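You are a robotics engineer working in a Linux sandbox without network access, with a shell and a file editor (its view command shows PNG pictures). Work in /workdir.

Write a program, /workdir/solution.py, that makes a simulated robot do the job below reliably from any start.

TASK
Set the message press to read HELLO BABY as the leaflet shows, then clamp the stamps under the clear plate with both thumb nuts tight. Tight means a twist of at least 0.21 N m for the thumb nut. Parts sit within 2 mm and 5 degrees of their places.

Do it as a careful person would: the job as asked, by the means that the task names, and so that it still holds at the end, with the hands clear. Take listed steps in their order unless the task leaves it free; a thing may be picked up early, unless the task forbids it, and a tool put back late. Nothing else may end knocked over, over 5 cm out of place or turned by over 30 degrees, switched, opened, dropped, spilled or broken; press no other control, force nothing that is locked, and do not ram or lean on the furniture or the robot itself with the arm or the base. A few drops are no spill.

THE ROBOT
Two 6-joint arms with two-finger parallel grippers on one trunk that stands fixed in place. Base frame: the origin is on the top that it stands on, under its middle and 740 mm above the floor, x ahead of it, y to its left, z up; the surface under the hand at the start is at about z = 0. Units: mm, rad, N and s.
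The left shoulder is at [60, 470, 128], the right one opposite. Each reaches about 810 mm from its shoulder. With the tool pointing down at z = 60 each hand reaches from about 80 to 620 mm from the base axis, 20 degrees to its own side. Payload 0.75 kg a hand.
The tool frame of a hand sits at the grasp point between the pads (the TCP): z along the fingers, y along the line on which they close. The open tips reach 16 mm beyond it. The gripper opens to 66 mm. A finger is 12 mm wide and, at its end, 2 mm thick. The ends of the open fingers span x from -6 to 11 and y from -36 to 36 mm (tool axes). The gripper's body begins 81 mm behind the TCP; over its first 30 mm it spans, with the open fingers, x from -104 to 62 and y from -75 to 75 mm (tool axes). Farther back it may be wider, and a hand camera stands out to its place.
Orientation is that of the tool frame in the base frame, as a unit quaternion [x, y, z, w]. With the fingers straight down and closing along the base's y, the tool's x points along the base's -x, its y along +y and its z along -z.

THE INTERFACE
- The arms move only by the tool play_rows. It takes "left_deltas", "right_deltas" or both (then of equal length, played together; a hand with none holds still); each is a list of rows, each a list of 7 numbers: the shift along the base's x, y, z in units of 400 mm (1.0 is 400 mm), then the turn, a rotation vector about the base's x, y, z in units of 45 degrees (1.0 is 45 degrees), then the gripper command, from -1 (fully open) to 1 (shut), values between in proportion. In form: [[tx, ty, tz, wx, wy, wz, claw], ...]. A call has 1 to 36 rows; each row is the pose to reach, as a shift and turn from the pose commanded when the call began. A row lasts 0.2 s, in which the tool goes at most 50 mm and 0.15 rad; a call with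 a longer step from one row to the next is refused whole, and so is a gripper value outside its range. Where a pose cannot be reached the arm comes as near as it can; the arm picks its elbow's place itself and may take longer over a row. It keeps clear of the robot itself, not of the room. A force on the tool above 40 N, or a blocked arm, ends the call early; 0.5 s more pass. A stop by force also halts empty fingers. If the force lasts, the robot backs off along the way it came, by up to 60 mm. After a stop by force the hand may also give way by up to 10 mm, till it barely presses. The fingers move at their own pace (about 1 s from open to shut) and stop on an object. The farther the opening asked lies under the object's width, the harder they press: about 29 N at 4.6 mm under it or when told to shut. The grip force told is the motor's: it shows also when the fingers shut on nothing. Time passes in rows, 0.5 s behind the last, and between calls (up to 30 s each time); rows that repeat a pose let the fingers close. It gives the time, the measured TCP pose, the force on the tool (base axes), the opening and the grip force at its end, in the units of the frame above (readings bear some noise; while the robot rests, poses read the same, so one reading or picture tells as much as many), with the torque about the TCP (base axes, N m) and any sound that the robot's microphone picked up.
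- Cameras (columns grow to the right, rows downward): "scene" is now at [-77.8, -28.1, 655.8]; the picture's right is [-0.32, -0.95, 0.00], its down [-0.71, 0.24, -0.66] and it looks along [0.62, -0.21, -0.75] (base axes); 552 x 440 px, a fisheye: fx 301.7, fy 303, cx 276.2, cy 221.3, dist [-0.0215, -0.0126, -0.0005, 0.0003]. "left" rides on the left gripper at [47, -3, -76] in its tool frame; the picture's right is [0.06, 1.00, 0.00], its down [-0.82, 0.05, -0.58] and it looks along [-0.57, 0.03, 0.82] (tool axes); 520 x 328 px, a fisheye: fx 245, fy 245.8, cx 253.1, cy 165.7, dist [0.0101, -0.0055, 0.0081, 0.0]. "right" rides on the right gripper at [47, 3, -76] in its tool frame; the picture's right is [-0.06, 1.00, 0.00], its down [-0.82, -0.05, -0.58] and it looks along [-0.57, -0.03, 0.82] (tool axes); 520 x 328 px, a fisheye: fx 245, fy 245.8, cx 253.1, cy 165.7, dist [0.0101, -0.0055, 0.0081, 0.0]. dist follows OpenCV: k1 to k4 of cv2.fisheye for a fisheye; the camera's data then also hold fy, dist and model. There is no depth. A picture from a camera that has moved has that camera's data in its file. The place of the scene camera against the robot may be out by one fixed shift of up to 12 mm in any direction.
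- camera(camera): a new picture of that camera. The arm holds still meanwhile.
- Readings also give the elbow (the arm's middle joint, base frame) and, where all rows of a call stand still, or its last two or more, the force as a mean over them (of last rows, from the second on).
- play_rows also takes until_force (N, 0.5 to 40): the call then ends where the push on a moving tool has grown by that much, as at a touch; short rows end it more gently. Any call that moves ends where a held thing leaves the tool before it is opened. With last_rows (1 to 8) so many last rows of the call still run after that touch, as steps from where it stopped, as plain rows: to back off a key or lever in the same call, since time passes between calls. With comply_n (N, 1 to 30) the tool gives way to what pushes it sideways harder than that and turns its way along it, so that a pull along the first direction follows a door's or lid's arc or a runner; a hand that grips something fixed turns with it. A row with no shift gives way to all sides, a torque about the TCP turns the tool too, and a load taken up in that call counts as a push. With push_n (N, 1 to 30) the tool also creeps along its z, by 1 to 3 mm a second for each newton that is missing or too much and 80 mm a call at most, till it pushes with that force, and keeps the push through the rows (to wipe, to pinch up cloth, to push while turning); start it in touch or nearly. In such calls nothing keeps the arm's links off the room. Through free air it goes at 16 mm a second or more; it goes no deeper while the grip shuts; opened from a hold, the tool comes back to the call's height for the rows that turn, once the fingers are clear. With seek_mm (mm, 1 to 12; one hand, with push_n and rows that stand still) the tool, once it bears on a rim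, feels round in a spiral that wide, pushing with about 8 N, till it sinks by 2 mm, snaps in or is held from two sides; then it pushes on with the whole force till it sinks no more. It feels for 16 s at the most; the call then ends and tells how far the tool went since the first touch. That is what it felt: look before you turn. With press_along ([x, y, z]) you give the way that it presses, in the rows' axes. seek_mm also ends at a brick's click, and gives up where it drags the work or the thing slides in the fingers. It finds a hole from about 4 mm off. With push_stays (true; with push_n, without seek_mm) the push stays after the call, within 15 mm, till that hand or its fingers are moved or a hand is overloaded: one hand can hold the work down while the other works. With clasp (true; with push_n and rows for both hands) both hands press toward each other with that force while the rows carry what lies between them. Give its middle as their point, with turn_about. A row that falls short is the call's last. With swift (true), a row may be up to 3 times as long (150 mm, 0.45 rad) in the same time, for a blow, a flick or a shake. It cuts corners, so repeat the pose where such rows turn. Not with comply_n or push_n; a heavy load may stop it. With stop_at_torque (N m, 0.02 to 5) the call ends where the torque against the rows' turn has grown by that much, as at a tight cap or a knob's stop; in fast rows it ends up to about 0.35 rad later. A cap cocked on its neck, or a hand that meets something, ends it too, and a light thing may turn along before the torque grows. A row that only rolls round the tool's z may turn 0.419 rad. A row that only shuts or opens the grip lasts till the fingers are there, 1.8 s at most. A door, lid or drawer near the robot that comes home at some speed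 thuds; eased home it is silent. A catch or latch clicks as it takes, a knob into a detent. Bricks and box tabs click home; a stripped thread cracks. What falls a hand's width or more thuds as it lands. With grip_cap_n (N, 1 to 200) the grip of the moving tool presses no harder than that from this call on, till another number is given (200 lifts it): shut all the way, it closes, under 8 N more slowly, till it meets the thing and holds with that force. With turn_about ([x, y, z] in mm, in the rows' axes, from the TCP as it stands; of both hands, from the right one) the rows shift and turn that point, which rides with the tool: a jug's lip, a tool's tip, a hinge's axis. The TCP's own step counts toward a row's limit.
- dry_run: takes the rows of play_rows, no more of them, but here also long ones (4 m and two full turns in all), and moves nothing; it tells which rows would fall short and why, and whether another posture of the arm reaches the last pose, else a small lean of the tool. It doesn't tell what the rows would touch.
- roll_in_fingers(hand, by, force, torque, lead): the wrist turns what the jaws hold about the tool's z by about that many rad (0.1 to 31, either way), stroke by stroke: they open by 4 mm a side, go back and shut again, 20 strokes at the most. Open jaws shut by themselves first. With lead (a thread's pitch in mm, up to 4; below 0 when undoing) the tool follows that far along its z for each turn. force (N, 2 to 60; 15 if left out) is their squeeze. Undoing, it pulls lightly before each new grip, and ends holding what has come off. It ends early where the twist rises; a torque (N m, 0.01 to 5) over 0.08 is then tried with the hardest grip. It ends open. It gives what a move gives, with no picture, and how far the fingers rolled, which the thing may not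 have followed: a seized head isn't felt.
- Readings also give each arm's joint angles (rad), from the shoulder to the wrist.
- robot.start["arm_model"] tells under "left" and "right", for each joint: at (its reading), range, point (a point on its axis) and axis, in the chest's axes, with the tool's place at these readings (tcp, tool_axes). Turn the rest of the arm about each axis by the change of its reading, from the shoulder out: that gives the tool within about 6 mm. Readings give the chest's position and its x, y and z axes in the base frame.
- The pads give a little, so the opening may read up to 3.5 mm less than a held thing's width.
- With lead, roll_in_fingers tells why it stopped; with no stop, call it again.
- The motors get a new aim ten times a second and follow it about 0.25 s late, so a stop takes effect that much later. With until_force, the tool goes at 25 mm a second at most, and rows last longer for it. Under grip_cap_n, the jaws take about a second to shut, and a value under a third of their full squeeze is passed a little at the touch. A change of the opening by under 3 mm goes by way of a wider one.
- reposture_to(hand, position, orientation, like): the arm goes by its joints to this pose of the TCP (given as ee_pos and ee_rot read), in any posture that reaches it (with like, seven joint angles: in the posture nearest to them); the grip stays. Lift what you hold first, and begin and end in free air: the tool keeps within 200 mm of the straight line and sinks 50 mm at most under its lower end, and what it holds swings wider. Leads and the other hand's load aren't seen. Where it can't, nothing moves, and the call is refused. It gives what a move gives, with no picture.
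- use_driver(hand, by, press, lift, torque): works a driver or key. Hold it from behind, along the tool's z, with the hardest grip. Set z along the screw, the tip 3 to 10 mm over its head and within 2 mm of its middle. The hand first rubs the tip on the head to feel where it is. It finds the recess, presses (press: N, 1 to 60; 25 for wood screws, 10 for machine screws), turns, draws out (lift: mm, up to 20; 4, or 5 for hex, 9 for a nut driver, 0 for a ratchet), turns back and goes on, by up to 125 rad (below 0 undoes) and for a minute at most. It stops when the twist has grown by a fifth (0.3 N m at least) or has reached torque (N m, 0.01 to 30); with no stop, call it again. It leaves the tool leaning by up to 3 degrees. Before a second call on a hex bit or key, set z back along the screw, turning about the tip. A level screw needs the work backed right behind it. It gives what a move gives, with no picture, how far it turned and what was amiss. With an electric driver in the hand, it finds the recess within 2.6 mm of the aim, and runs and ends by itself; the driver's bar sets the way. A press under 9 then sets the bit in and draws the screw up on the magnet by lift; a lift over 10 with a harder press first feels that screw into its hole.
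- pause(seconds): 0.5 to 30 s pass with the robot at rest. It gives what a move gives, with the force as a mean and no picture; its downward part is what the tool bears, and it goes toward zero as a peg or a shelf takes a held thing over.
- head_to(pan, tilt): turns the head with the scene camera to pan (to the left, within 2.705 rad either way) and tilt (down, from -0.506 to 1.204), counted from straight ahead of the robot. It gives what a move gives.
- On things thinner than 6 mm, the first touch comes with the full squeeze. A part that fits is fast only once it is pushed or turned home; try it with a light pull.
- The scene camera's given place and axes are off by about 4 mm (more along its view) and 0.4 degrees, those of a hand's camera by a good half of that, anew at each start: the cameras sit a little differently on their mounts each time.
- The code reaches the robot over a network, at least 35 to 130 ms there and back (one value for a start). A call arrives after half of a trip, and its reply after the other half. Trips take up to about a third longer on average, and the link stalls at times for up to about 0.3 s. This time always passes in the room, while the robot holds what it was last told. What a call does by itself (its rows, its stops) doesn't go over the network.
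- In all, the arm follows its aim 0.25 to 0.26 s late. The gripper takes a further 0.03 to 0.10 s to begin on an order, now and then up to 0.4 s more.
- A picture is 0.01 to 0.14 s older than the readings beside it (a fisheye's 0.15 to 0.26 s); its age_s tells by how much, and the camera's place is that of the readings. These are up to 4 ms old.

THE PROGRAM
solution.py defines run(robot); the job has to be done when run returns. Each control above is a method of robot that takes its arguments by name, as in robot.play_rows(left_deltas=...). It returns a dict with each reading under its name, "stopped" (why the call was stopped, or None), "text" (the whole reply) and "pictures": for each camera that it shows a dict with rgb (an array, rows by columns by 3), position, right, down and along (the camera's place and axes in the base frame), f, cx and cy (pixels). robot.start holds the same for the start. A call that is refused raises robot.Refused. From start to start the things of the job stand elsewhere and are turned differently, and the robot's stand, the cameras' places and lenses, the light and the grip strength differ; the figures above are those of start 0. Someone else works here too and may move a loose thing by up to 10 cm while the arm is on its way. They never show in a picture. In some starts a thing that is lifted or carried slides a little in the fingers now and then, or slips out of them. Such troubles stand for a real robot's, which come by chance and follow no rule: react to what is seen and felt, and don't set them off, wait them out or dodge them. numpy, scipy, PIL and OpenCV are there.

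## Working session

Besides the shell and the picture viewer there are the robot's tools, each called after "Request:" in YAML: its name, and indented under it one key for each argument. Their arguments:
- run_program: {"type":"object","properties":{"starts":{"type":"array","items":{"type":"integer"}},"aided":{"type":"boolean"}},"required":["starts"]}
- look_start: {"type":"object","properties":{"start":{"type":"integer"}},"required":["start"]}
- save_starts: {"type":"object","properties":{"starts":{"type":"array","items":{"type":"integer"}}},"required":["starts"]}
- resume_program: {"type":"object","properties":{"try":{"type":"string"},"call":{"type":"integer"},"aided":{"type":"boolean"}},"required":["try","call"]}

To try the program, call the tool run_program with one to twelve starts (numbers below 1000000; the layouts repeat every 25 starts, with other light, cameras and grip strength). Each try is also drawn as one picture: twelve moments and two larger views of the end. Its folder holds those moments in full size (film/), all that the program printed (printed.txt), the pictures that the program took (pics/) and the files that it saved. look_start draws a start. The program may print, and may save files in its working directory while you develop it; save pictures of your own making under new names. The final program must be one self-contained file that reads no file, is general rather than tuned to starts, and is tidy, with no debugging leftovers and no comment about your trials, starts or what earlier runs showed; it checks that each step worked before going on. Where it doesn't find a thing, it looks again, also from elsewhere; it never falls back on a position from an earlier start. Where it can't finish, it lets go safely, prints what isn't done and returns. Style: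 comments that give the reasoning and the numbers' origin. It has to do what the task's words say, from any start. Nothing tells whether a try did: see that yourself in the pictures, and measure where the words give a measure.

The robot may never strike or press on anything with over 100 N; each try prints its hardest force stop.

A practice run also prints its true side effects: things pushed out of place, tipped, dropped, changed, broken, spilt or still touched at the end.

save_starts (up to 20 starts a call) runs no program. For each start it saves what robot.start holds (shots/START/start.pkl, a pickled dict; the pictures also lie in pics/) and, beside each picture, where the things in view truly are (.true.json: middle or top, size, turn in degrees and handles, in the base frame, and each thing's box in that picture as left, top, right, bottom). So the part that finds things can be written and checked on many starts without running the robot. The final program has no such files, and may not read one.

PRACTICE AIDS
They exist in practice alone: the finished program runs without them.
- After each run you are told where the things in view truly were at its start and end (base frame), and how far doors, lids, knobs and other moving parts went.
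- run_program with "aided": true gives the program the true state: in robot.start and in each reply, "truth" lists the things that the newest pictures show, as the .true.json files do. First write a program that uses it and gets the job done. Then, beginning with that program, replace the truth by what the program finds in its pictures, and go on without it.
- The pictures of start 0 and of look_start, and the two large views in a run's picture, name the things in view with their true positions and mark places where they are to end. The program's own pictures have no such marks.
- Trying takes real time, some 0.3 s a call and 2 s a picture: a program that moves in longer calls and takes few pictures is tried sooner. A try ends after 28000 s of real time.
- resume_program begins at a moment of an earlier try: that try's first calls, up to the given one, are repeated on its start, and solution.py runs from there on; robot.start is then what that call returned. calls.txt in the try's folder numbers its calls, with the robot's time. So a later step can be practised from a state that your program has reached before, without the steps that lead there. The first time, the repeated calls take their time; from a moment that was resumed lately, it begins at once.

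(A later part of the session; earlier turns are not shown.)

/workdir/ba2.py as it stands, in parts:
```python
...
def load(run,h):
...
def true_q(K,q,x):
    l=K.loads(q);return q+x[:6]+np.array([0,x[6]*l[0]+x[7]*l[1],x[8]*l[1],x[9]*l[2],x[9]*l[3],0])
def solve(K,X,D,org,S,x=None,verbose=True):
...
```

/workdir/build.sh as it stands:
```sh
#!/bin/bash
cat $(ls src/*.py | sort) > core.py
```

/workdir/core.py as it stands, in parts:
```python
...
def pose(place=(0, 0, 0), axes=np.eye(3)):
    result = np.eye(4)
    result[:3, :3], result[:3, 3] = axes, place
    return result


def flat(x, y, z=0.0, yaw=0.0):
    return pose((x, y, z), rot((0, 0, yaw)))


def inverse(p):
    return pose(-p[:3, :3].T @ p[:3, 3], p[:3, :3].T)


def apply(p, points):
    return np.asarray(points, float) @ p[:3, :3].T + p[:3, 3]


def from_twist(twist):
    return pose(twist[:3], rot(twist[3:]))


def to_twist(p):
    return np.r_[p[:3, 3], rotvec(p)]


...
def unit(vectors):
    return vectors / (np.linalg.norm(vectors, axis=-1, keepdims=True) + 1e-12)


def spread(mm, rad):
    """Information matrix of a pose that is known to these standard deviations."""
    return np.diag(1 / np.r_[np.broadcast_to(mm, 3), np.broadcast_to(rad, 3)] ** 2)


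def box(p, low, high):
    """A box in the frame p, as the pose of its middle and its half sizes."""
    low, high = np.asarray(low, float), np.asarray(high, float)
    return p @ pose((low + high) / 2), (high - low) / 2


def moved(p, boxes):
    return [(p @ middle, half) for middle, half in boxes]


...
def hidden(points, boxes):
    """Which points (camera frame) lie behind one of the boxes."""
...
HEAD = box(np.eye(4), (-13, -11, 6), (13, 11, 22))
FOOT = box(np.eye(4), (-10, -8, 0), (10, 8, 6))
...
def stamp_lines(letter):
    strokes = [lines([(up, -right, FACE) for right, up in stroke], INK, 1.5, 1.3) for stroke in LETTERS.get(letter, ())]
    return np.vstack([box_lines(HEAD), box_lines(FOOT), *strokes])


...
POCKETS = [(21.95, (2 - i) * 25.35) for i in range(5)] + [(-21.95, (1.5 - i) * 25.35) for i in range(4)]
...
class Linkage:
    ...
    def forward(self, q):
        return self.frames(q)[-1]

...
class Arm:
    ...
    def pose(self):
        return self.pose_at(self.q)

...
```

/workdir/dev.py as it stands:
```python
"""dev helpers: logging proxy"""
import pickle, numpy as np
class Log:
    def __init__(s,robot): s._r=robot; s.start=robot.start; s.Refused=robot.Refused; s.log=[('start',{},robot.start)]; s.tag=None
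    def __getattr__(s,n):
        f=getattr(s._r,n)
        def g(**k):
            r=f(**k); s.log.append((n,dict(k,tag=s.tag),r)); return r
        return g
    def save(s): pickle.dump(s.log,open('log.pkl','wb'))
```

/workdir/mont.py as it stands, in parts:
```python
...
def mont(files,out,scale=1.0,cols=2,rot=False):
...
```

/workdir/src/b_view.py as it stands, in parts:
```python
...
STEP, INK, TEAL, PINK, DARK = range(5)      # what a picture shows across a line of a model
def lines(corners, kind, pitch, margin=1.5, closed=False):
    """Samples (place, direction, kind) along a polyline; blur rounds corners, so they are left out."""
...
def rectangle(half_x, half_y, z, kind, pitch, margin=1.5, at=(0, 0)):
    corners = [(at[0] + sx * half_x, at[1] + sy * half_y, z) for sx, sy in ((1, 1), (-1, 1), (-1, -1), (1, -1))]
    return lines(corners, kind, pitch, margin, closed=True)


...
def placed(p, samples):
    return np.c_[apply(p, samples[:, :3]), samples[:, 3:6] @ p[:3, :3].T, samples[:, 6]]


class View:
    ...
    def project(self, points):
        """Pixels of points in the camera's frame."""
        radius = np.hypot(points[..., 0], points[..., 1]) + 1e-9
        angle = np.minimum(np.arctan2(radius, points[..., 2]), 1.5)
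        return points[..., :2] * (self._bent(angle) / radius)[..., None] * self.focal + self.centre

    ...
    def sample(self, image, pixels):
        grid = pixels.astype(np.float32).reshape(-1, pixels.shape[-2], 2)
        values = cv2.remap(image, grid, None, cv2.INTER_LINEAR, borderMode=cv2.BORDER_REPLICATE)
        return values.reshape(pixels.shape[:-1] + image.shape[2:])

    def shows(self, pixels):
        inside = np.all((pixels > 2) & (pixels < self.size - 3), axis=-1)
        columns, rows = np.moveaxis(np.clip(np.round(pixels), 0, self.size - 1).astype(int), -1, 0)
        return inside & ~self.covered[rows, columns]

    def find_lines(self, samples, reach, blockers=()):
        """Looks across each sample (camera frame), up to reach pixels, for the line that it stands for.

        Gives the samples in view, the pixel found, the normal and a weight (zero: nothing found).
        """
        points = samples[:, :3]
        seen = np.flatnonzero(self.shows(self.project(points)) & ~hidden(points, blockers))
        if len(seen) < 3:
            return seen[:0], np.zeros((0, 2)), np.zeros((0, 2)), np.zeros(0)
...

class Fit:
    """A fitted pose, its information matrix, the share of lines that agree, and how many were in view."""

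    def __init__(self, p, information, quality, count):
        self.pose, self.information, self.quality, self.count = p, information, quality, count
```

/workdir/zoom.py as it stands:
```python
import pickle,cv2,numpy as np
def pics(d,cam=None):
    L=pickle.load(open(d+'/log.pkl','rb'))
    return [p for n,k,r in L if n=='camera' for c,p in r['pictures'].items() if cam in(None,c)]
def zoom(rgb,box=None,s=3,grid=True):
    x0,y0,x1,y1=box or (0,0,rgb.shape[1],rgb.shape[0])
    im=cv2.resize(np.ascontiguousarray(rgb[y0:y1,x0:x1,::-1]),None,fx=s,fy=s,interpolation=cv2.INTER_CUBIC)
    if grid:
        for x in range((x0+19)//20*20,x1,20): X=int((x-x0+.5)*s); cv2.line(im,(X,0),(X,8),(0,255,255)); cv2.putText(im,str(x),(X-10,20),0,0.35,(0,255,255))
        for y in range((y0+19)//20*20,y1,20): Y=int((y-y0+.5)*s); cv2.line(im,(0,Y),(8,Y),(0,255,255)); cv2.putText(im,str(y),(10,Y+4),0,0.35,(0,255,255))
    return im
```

View /workdir/v/a.png

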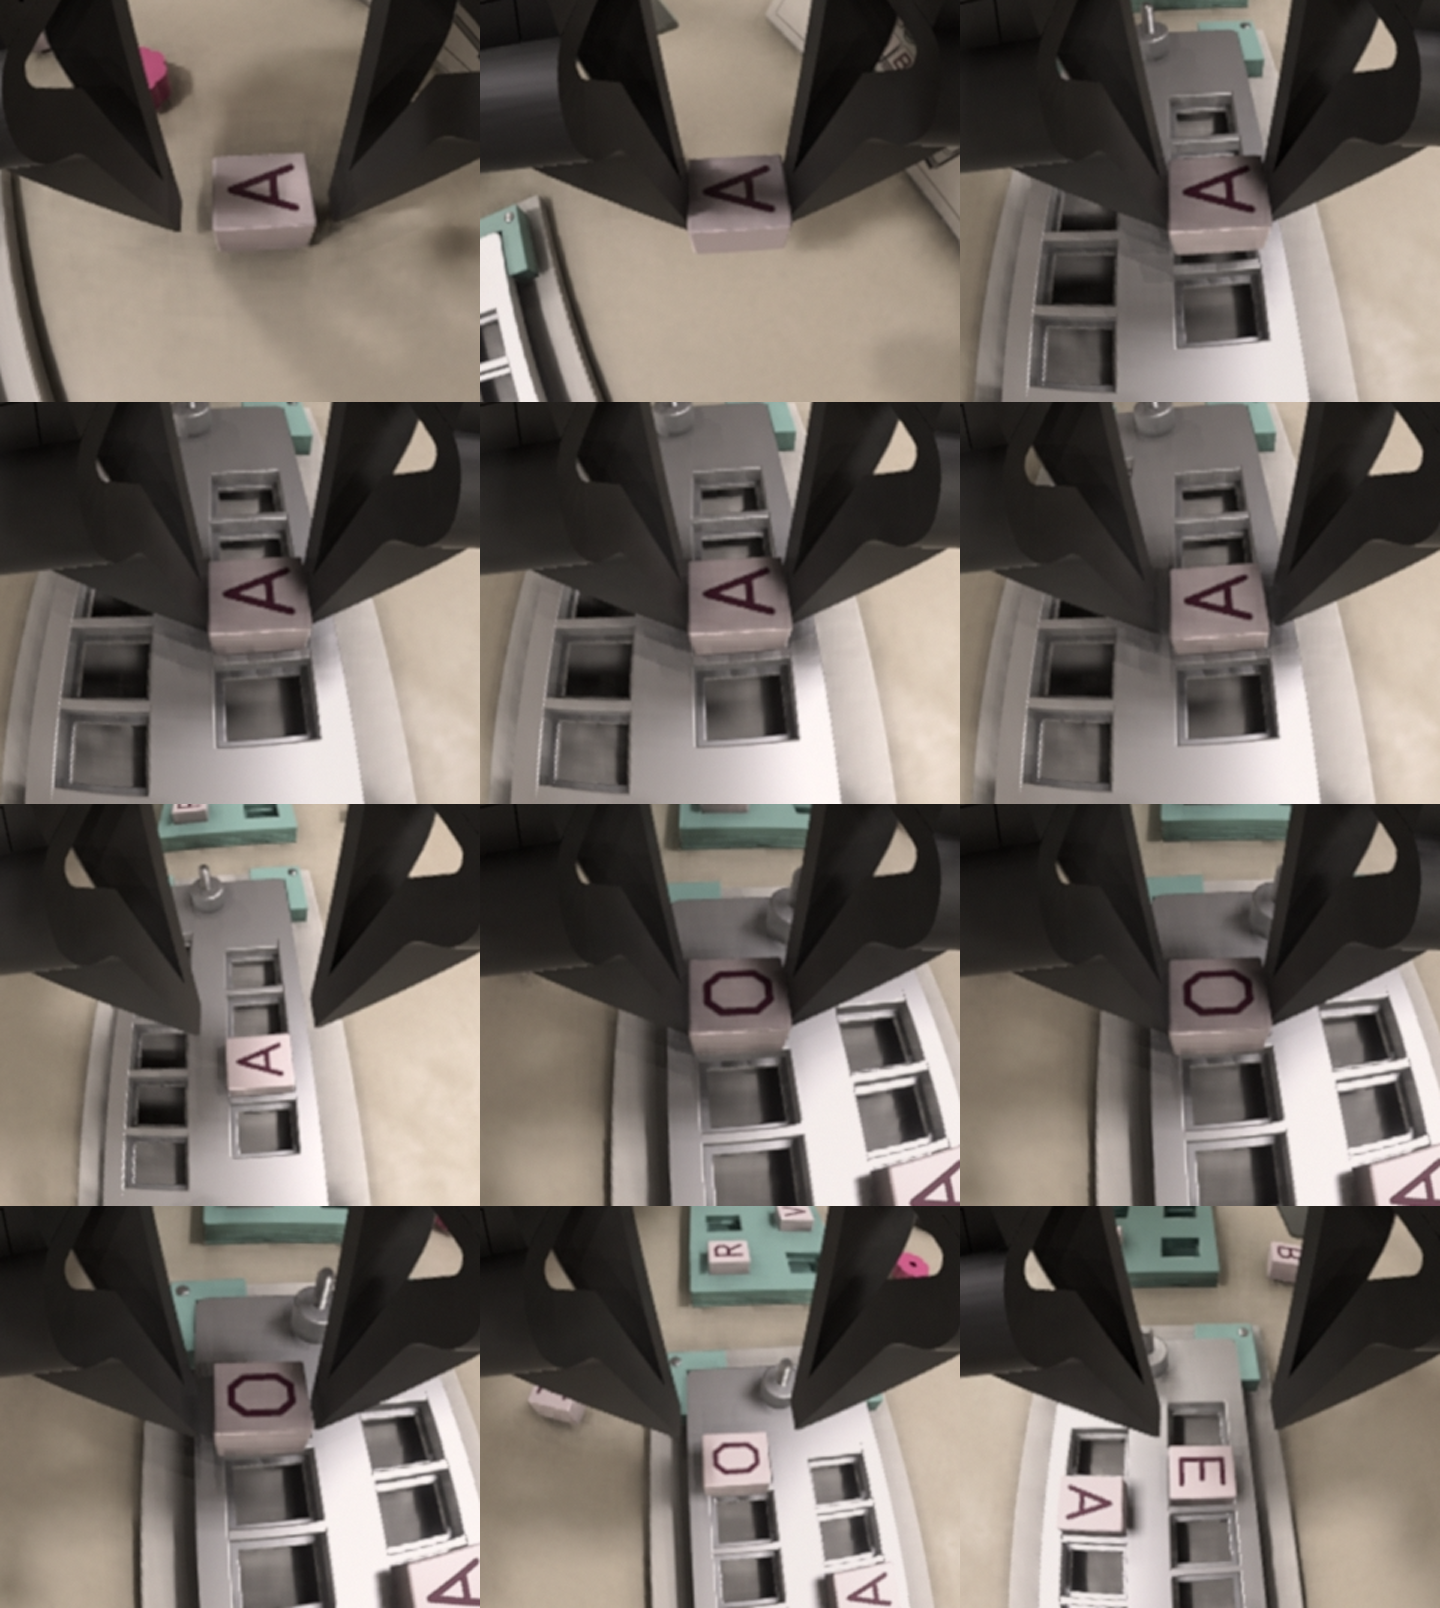

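```bash
cd /workdir; python3 - <<'E'
from zoom import *; from mont import mont
P=pics('runs/007_start7')
ims=[zoom(P[i]['rgb'][::-1,::-1].copy(),b,6,False) for i,b in ((16,(130,210,340,328)),(32,(200,200,410,328)),(12,(130,200,340,328)),(3,(150,150,360,278)))]
mont(ims[:2],'v/a.png',1,1)
E
```

```text
(no output)
```

View /workdir/v/a.png

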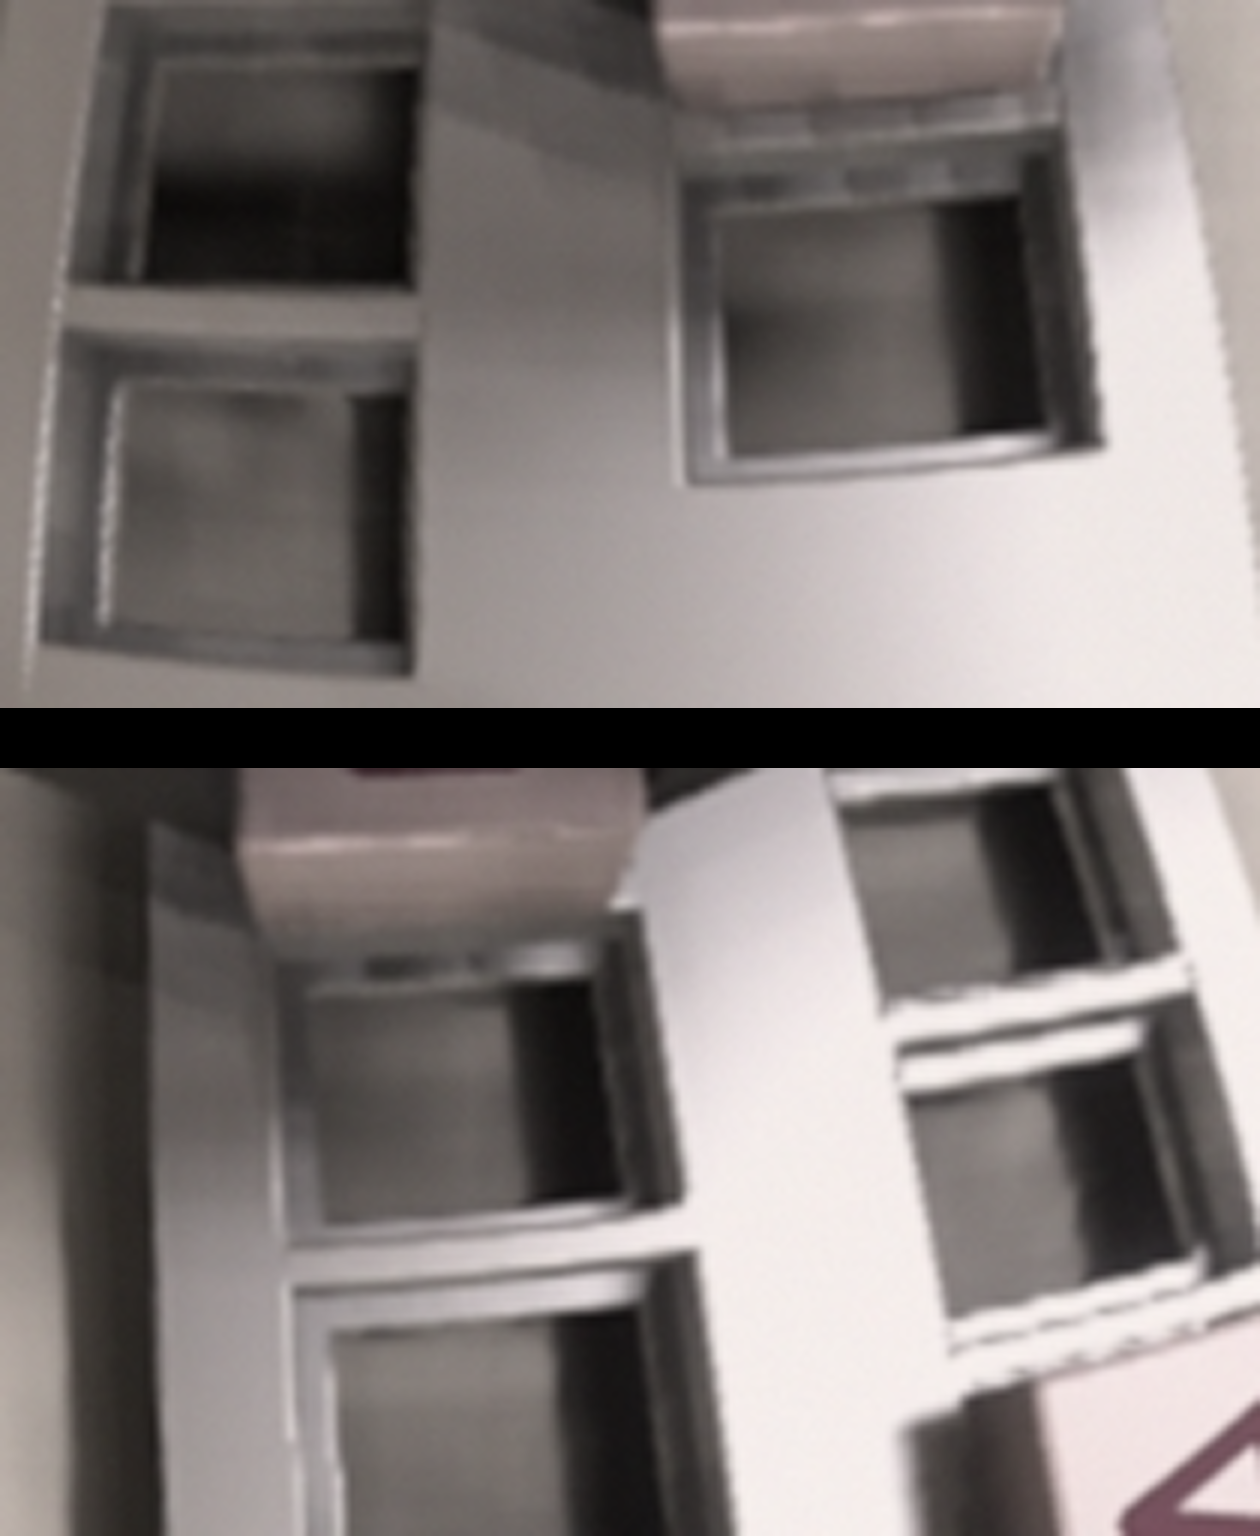

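```bash
cd /workdir; python3 - <<'E'
import re
s=open('src/b_view.py').read()
i=s.index('    def find_lines(');j=s.index('class Fit:')
new='''    def answers(self, samples, reach):
        """How strongly the picture shows each sample's (camera frame) line, at offsets across it."""
        points, directions, kind = samples[:, :3], samples[:, 3:6], samples[:, 6]
        at = self.project(points)
        along = unit(self.project(points + 0.3 * directions) - at)
        normal = np.c_[along[:, 1], -along[:, 0]]       # to the left, where a signed outline has its inside
        offsets = np.arange(-reach - 4, reach + 4.1, 0.5)
        track = at[:, None] + normal[:, None] * offsets[None, :, None]
        profile = sum(self.sample(self.layers, track + side * along[:, None]) for side in (-1, 0, 1)) / 3
        slope = ndimage.gaussian_filter1d(profile, 1.3 + reach / 10, axis=1, order=1) * 2
        answer = np.sqrt(slope[..., 0] ** 2 + 2 * (slope[..., 1:] ** 2).sum(axis=2))
        answer[kind == TEAL] = -2 * slope[kind == TEAL, :, 1]
        answer[kind == PINK] = slope[kind == PINK, :, 1]
        answer[kind == DARK] = -slope[kind == DARK, :, 0]
        if np.any(kind == INK):
            # An ink stroke is 1.7 mm wide: the filter is matched to its width in this picture.
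            width = 1.7 * self.focal[0] / np.linalg.norm(points[kind == INK], axis=1).mean()
            sigma = max(0.9, 0.35 * width)
            bend = ndimage.gaussian_filter1d(profile[kind == INK, :, 0], 2 * sigma, axis=1, order=2)
            answer[kind == INK] = 4 * sigma * bend
        return at, normal, offsets[7:-7], answer[:, 7:-7]

    def slopes(self, p, local, normal):
        """How far each point moves along its normal, in pixels, per mm and rad of the model's pose."""
        points = apply(p, local)
        at = self.project(points)
        slope = np.stack([np.einsum("ij,ij->i", self.project(points + 0.05 * axis) - at, normal) / 0.05
                          for axis in p[:3, :3].T], axis=1)
        return np.c_[slope, np.cross(local, slope)]

    def fit(self, samples, guess, prior, reaches=(6, 2, 2), own=(), others=(), start=None):
        """Moves a model (its pose in the camera's frame) till its lines lie on the picture's.

        prior is the information on the guess; own (model frame) and others (camera frame) are boxes
        that may hide lines. Each reach is how many pixels are searched across the lines in one round.
        """
        p, result = guess if start is None else start, Fit(guess, np.zeros((6, 6)), 0.0, 0)
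        for reach in reaches:
            points = apply(p, samples[:, :3])
            seen = samples[self.shows(self.project(points)) & ~hidden(points, moved(p, own) + list(others))]
            if len(seen) < 6:
                break
            at, normal, offsets, answer = self.answers(placed(p, seen), reach)
            jacobian, off = self.slopes(p, seen[:, :3], normal), to_twist(inverse(guess) @ p)
            if reach > 3:
                p = p @ from_twist(best_step(answer, offsets, jacobian, prior, off))
                continue
            shift, weight = nearest_peaks(answer, offsets)
            step = np.zeros(6)
            for _ in range(5):
                # Cauchy weights; neighbouring samples err alike, so each counts as good to 0.7 pixel.
                miss = shift - jacobian @ step
                trust = weight / (1 + (miss / (0.25 * reach)) ** 2) / 0.7 ** 2
                information = jacobian.T @ (jacobian * trust[:, None])
                step += np.linalg.solve(information + prior, jacobian.T @ (trust * miss) - prior @ (off + step))
            p = p @ from_twist(step)
            result = Fit(p, information, float(np.mean(weight * np.exp(-0.5 * (miss / 0.8) ** 2))), len(seen))
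        return result


def best_step(answer, offsets, jacobian, prior, off):
    """Random search for the step that most lines favour together, so that no single one traps the fit."""
    merit = np.clip(answer, -3, 30)
    merit = np.pad(merit / (np.abs(merit) + 8), ((0, 0), (1, 1)))
    # Steps are drawn from the prior, narrowed so that the lines stay within the offsets searched.
    width = np.linalg.inv(prior + jacobian.T @ jacobian / len(jacobian) * (2.5 / offsets[-1]) ** 2)
    middle, random, best = np.zeros(6), np.random.default_rng(0), (-np.inf, None)
    for _ in range(5):
        steps = middle + random.standard_normal((800, 6)) @ np.linalg.cholesky(width).T
        steps[0] = middle if best[1] is None else best[1]
        places = np.clip(np.round((steps @ jacobian.T - offsets[0]) * 2).astype(int) + 1, 0, merit.shape[1] - 1)
        scores = merit[np.arange(len(merit)), places].sum(axis=1)
        scores -= 0.5 * np.einsum("ij,jk,ik->i", steps + off, prior, steps + off)
        top = steps[np.argsort(-scores)[:20]]
        best, middle = (scores.max(), top[0]), top[:5].mean(axis=0)
        width = 0.2 * width + 0.8 * np.cov(top.T)
    return best[1]


def nearest_peaks(answer, offsets):
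    """The offset of the likeliest line for each sample, and a weight (zero: none found)."""
    peaks = (answer[:, 1:-1] >= answer[:, :-2]) & (answer[:, 1:-1] > answer[:, 2:])
    merit = peaks * np.sqrt(np.clip(answer[:, 1:-1], 0, 25)) * np.exp(-0.5 * (offsets[1:-1] / (0.6 * offsets[-1])) ** 2)
    best, rows = merit.argmax(axis=1) + 1, np.arange(len(answer))
    before, top, after = answer[rows, best - 1], answer[rows, best], answer[rows, best + 1]
    shift = offsets[best] + np.clip(0.25 * (before - after) / (before - 2 * top + after - 1e-9), -0.5, 0.5)
    # The grain gives slopes of about 1 grey level a pixel; from 6 on an edge counts in full.
    return shift, np.clip((top - 1.2) / 5, 0, 1) * (merit.max(axis=1) > 0)


'''
open('src/b_view.py','w').write(s[:i]+new+s[j:])
E
./build.sh; cat > ba3.py <<'E'
"""refit the press dimensions over many views"""
from ba2 import *
G=dict(zt=20.5,px=13.1,py=11.2,row=21.95,pitch=25.35,zl=17,hx=10.7,hy=8.7,zb=18.1,bx=55.3,by=112.1,ax=23.1,ay=75.2,fx=44,fy=100)
def model3(g):
    zt=g['zt'];S=[rectangle(g['fx'],g['fy'],zt,STEP,5,4)];tag=[0]*len(S[0]);own=[]
    for x,n in((g['row'],5),(-g['row'],4)):
        for i in range(n):
            at=(x,(i-(n-1)/2)*g['pitch'])
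            for k,(a,b,z,na,nb) in enumerate(((g['px'],g['py'],zt,13.1,11.2),(g['hx'],g['hy'],g['zl'],10.7,8.7))):
                r=rectangle(na,nb,z,DARK,4.5,3);r[:,0]*=a/na;r[:,1]*=b/nb;r[:,:2]+=at;S.append(r);tag+=[1+k]*len(r)
    for a in(1,-1):
        for b in(1,-1):
            c=np.array([(44.5,g['ay']),(g['bx'],g['ay']),(g['bx'],g['by']),(g['ax'],g['by']),(g['ax'],100.5)])*(a,b)
            c=np.c_[c,[g['zb']]*5]
            for i,n in enumerate((2,7,6,2)):
                t=unit(c[i+1]-c[i]);S.append(np.array([np.r_[c[i]+(c[i+1]-c[i])*s,t*a*b,STEP] for s in np.linspace(.25 if n==2 else .1,.75 if n==2 else .9,n)]));tag+=[3]*n
    return np.vstack(S),np.array(tag)
def ledge_seen(S,tag,eye,g):
    # a ledge point is seen if its ray leaves through the rim
    ok=np.ones(len(S),bool);m=tag==2;P=S[m,:3];d=(eye-P);d=d[:,:2]/d[:,2:]*(g['zt']-g['zl'])
    out=np.c_[S[m,4],-S[m,3]];gap=np.where(abs(out[:,0])>.5,g['px']-g['hx'],g['py']-g['hy'])
    ok[m]=(d*out).sum(1)<gap-.8;return ok
if __name__=='__main__':
    out=pickle.load(open('ba2.pkl','rb'));D=[d for k in out for d in out[k][2]]
    for d in D: d['P']=inverse(d['T']);d['g']=d['P'].copy()
    g=dict(G);names=[k for k in g if k not in('zt','fy')]
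    for it in range(8):
        S,tag=model3(g);dS=[(model3({**g,k:g[k]+.01})[0][:,:3]-S[:,:3])/.01 for k in names]
        A=np.eye(len(names))*1e-2;b=np.zeros(len(names));Q=[];R={k:[] for k in range(4)}
        for d in D:
            v=d['v'];ok=ledge_seen(S,tag,inverse(d['P'])[:3,3],g)
            pr=spread(1.5,.006)
            f=v.fit(S[ok],d['g'],pr,(4,2,2),start=d['P']);d['P']=f.pose;Q.append(f.quality)
            ok&=v.shows(v.project(apply(f.pose,S[:,:3])))
            at,n,o,a=v.answers(placed(f.pose,S[ok]),3 if it<4 else 2);sh,w=nearest_peaks(a,o);J=v.slopes(f.pose,S[ok,:3],n)
            Jg=np.array([(J[:,:3]*x[ok]).sum(1) for x in dS]).T;W=w/(1+(sh/(1. if it<4 else .6))**2)
            H=np.linalg.inv(J.T@(J*W[:,None])+pr);B=Jg.T@(J*W[:,None])
            A+=Jg.T@(Jg*W[:,None])-B@H@B.T;b+=Jg.T@(W*sh)-B@H@(J.T@(W*sh)-pr@to_twist(inverse(d['g'])@f.pose))
            for k in R: R[k]+=list((w*np.exp(-.5*(sh/.8)**2))[tag[ok]==k])
        for k,x in zip(names,np.linalg.solve(A,b)): g[k]+=x
        print({k:round(float(x),2) for k,x in g.items()},np.mean(Q).round(3),[np.mean(R[k]).round(2) for k in R])
    E=np.array([to_twist(inverse(d['g'])@d['P']) for d in D]);print(E.mean(0)*[1,1,1,1e3,1e3,1e3],E.std(0)*[1,1,1,1e3,1e3,1e3])
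E
time python3 ba3.py
```

```text
{'zt': 20.5, 'px': 13.12, 'py': 11.33, 'row': 21.94, 'pitch': 25.51, 'zl': 13.97, 'hx': 10.91, 'hy': 9.09, 'zb': 18.37, 'bx': 55.01, 'by': 112.11, 'ax': 23.57, 'ay': 75.76, 'fx': 43.96, 'fy': 100.0} 0.707 [np.float64(0.82), np.float64(0.81), np.float64(0.4), np.float64(0.81)]
{'zt': 20.5, 'px': 13.13, 'py': 11.37, 'row': 21.94, 'pitch': 25.56, 'zl': 12.67, 'hx': 11.01, 'hy': 9.28, 'zb': 18.6, 'bx': 54.91, 'by': 112.01, 'ax': 23.86, 'ay': 75.9, 'fx': 43.94, 'fy': 100.0} 0.808 [np.float64(0.82), np.float64(0.85), np.float64(0.64), np.float64(0.92)]
{'zt': 20.5, 'px': 13.13, 'py': 11.37, 'row': 21.95, 'pitch': 25.57, 'zl': 12.32, 'hx': 11.07, 'hy': 9.37, 'zb': 18.61, 'bx': 54.91, 'by': 112.02, 'ax': 23.94, 'ay': 75.93, 'fx': 43.94, 'fy': 100.0} 0.823 [np.float64(0.83), np.float64(0.85), np.float64(0.68), np.float64(0.94)]
{'zt': 20.5, 'px': 13.13, 'py': 11.37, 'row': 21.95, 'pitch': 25.57, 'zl': 12.23, 'hx': 11.08, 'hy': 9.39, 'zb': 18.61, 'bx': 54.91, 'by': 112.02, 'ax': 23.96, 'ay': 75.93, 'fx': 43.94, 'fy': 100.0} 0.824 [np.float64(0.83), np.float64(0.85), np.float64(0.68), np.float64(0.94)]
{'zt': 20.5, 'px': 13.15, 'py': 11.4, 'row': 21.93, 'pitch': 25.56, 'zl': 12.52, 'hx': 10.96, 'hy': 9.33, 'zb': 18.61, 'bx': 54.9, 'by': 112.01, 'ax': 23.97, 'ay': 75.92, 'fx': 43.94, 'fy': 100.0} 0.824 [np.float64(0.84), np.float64(0.86), np.float64(0.69), np.float64(0.95)]
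{'zt': 20.5, 'px': 13.16, 'py': 11.4, 'row': 21.93, 'pitch': 25.55, 'zl': 12.6, 'hx': 10.92, 'hy': 9.31, 'zb': 18.62, 'bx': 54.9, 'by': 112.0, 'ax': 23.97, 'ay': 75.92, 'fx': 43.93, 'fy': 100.0} 0.824 [np.float64(0.84), np.float64(0.86), np.float64(0.69), np.float64(0.95)]
{'zt': 20.5, 'px': 13.16, 'py': 11.41, 'row': 21.93, 'pitch': 25.55, 'zl': 12.65, 'hx': 10.9, 'hy': 9.3, 'zb': 18.62, 'bx': 54.9, 'by': 111.99, 'ax': 23.97, 'ay': 75.92, 'fx': 43.93, 'fy': 100.0} 0.824 [np.float64(0.84), np.float64(0.86), np.float64(0.69), np.float64(0.94)]
{'zt': 20.5, 'px': 13.16, 'py': 11.41, 'row': 21.93, 'pitch': 25.55, 'zl': 12.67, 'hx': 10.89, 'hy': 9.3, 'zb': 18.62, 'bx': 54.9, 'by': 111.99, 'ax': 23.97, 'ay': 75.92, 'fx': 43.93, 'fy': 100.0} 0.824 [np.float64(0.84), np.float64(0.86), np.float64(0.69), np.float64(0.94)]
[-0.03  0.   -0.55 -0.04  2.28 -0.41] [0.22 0.24 0.25 1.54 1.76 1.25]
real	0m46.339s
user	1m20.975s
sys	0m6.670s
```

```bash
cd /workdir; export OMP_NUM_THREADS=1 OPENBLAS_NUM_THREADS=1; cat > an4.py <<'E'
from ba3 import *
from exp import coarse
g=dict(G,px=13.2,py=11.4,row=21.95,pitch=25.57,zl=12.6,hx=10.9,hy=9.3,zb=18.6,bx=54.95,by=112,ax=24,ay=76)
S,tag=model3(g)
K,X,D=load('runs/007_start7','right')
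err=np.array([-24.37,0.88,1.31,64.15,-4.01,-65.66,2.77,-3.16,-14.32,0])*1e-3;err[2]+=.01432
P=flat(296.45,-128.78)
for i,d in enumerate(D):
    if i in(0,1,2,3,4) or 9<=i<=20 or 25<=i<=36 or 41<=i:
        v=d['v'];cam=K.forward(true_q(K,d['q'],err))@X;gs=inverse(cam)@P
        ok=ledge_seen(S,tag,inverse(gs)[:3,3],g);oth=[]
        held=d['w']<28
        if held or d['w']<40 and i in(19,35,51): oth=[box(inverse(X),(-9,-13.5,6),(16,13.5,31))]
        f=v.fit(S[ok],gs,spread(2.5,.01),(6,2,2),others=oth);s=f'{i} {f.quality:.2f} {to_twist(inverse(gs)@f.pose)*[1,1,1,1e3,1e3,1e3]}'
        if not held and i>5:
          for L,slot,at,first in(('A',6,(0,0,8),19),('O',4,(3,3,14),35),('E',1,(0,0,8),51)):
            if i<first: continue
            gg=f.pose@flat(*POCKETS[slot])@pose(at);f2=v.fit(stamp_lines(L)[:],gg,spread(2,.01),(6,2,2),own=[HEAD,FOOT],others=[box(f.pose,(-44,-100,0),(44,100,20.5))])
            if f2.count>30: s+=f'\n      {L} {f2.quality:.2f} {apply(inverse(f.pose)@f2.pose,(0,0,22))}'
        print(s)
E
python3 an4.py
```

```text
0 0.79 [ 0.12 -1.34 -0.03 -6.26  0.24  7.18]
1 0.84 [ 0.75 -0.6   0.07 -4.47 -5.72  3.71]
2 0.82 [ 0.52  0.26  0.43 -5.43 -0.04  5.  ]
3 0.84 [-0.43 -0.97 -0.14 -5.87  3.54  7.08]
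4 0.84 [ 0.5  -1.13 -0.32 -5.21 -5.41  4.96]
9 0.83 [-0.18  0.04 -0.22 -6.09 -0.96  4.85]
10 0.82 [-0.47 -0.13 -0.35 -8.39 -2.61  2.74]
11 0.82 [-0.18  0.05 -0.22 -6.76 -1.45  3.69]
12 0.83 [-0.27 -0.06 -0.2  -8.11 -3.31  3.69]
13 0.81 [-0.5   0.06 -0.27 -8.25 -4.65  4.15]
14 0.82 [-0.25 -0.   -0.37 -7.47 -3.05  4.  ]
15 0.82 [-0.35  0.27 -0.56 -7.7  -4.13  4.  ]
16 0.79 [-0.29  0.55 -0.38 -8.93 -3.02  1.75]
17 0.78 [-0.05  0.49 -0.33 -9.42 -2.61  1.94]
18 0.78 [-0.33  0.63 -0.35 -9.78 -3.55  1.92]
19 0.79 [-0.15  0.82 -0.34 -9.39 -3.81  1.97]
      A 0.73 [-21.72  11.7   30.14]
20 0.75 [-0.03  0.48  0.16 -9.24 -0.43  1.16]
      A 0.87 [-21.73  12.16  30.15]
25 0.81 [-0.36 -0.33 -0.15 -5.87 -2.21  3.15]
26 0.77 [-0.6  -0.34 -0.36 -6.71  2.84  2.4 ]
27 0.76 [-0.41 -0.16 -0.31 -4.32 -1.42  1.88]
28 0.76 [-0.5  -0.31 -0.41 -7.14  3.42  2.38]
29 0.75 [-0.39  0.07 -0.17 -6.24  3.34  2.62]
30 0.74 [-0.7  -0.2  -0.46 -6.86  2.56  3.78]
31 0.75 [-0.69 -0.23 -0.45 -7.85  4.01  3.56]
32 0.72 [-0.37 -0.31 -0.56 -6.96  1.57  4.17]
33 0.73 [-0.37 -0.1  -0.35 -4.8   1.85  1.69]
34 0.70 [-0.34 -0.31 -0.38 -5.37  2.81  2.51]
35 0.70 [-0.36 -0.22 -0.4  -5.92  0.47  3.01]
      A 0.84 [-21.    12.59  33.37]
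      O 0.85 [ 24.04 -48.26  34.51]
36 0.68 [ 0.01 -0.33  0.63  0.05 -6.68  4.04]
      A 0.70 [-22.08  13.24  29.9 ]
      O 0.92 [ 24.29 -47.31  34.1 ]
41 0.72 [ 1.01 -0.12 -0.11 -7.79 -2.47  3.26]
42 0.70 [ 0.84 -0.43  0.07 -7.3  -2.65  4.29]
43 0.71 [ 1.02 -0.27  0.01 -8.89 -6.83  3.78]
44 0.70 [ 0.89 -0.33 -0.03 -6.86 -2.25  4.34]
45 0.67 [  0.6   -0.43  -0.1  -11.22 -11.19   3.46]
46 0.66 [ 0.78 -0.39 -0.03 -9.51 -7.68  4.92]
47 0.65 [ 0.77 -0.34  0.17 -9.08 -7.74  4.16]
48 0.68 [ 0.62 -0.26 -0.35 -7.37 -5.54  5.2 ]
49 0.63 [ 0.59 -0.34 -0.21 -7.51 -5.53  4.75]
50 0.63 [ 0.42 -0.17 -0.07 -8.84 -6.05  4.99]
51 0.64 [ 0.74 -0.24  0.03 -7.36 -3.61  4.79]
      A 0.82 [-22.37  13.56  29.46]
      E 0.68 [21.78 25.91 30.51]
52 0.67 [  1.53  -0.36   0.44 -12.18  -6.     3.94]
      A 0.87 [-22.    13.09  30.21]
      E 0.91 [22.27 26.17 28.55]
```

```bash
cd /workdir; python3 - <<'E'
from zoom import *; from mont import mont
P=pics('runs/006_start3')
L=pickle.load(open('runs/004_start0/log.pkl','rb'));Q=[list(r['pictures'].values())[0] for r in L];print(len(Q))
mont([p['rgb'][::-1,::-1,::-1].copy() for p in Q],'v/b.png',.6,4)
ims=[zoom(P[i]['rgb'][::-1,::-1].copy(),b,8,False) for i,b in ((19,(220,140,300,220)),(20,(225,175,305,255)),(21,(220,170,300,250)),(16,(350,220,430,300)))]
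mont(ims,'v/a.png',1,2)
E
```

```text
15
```

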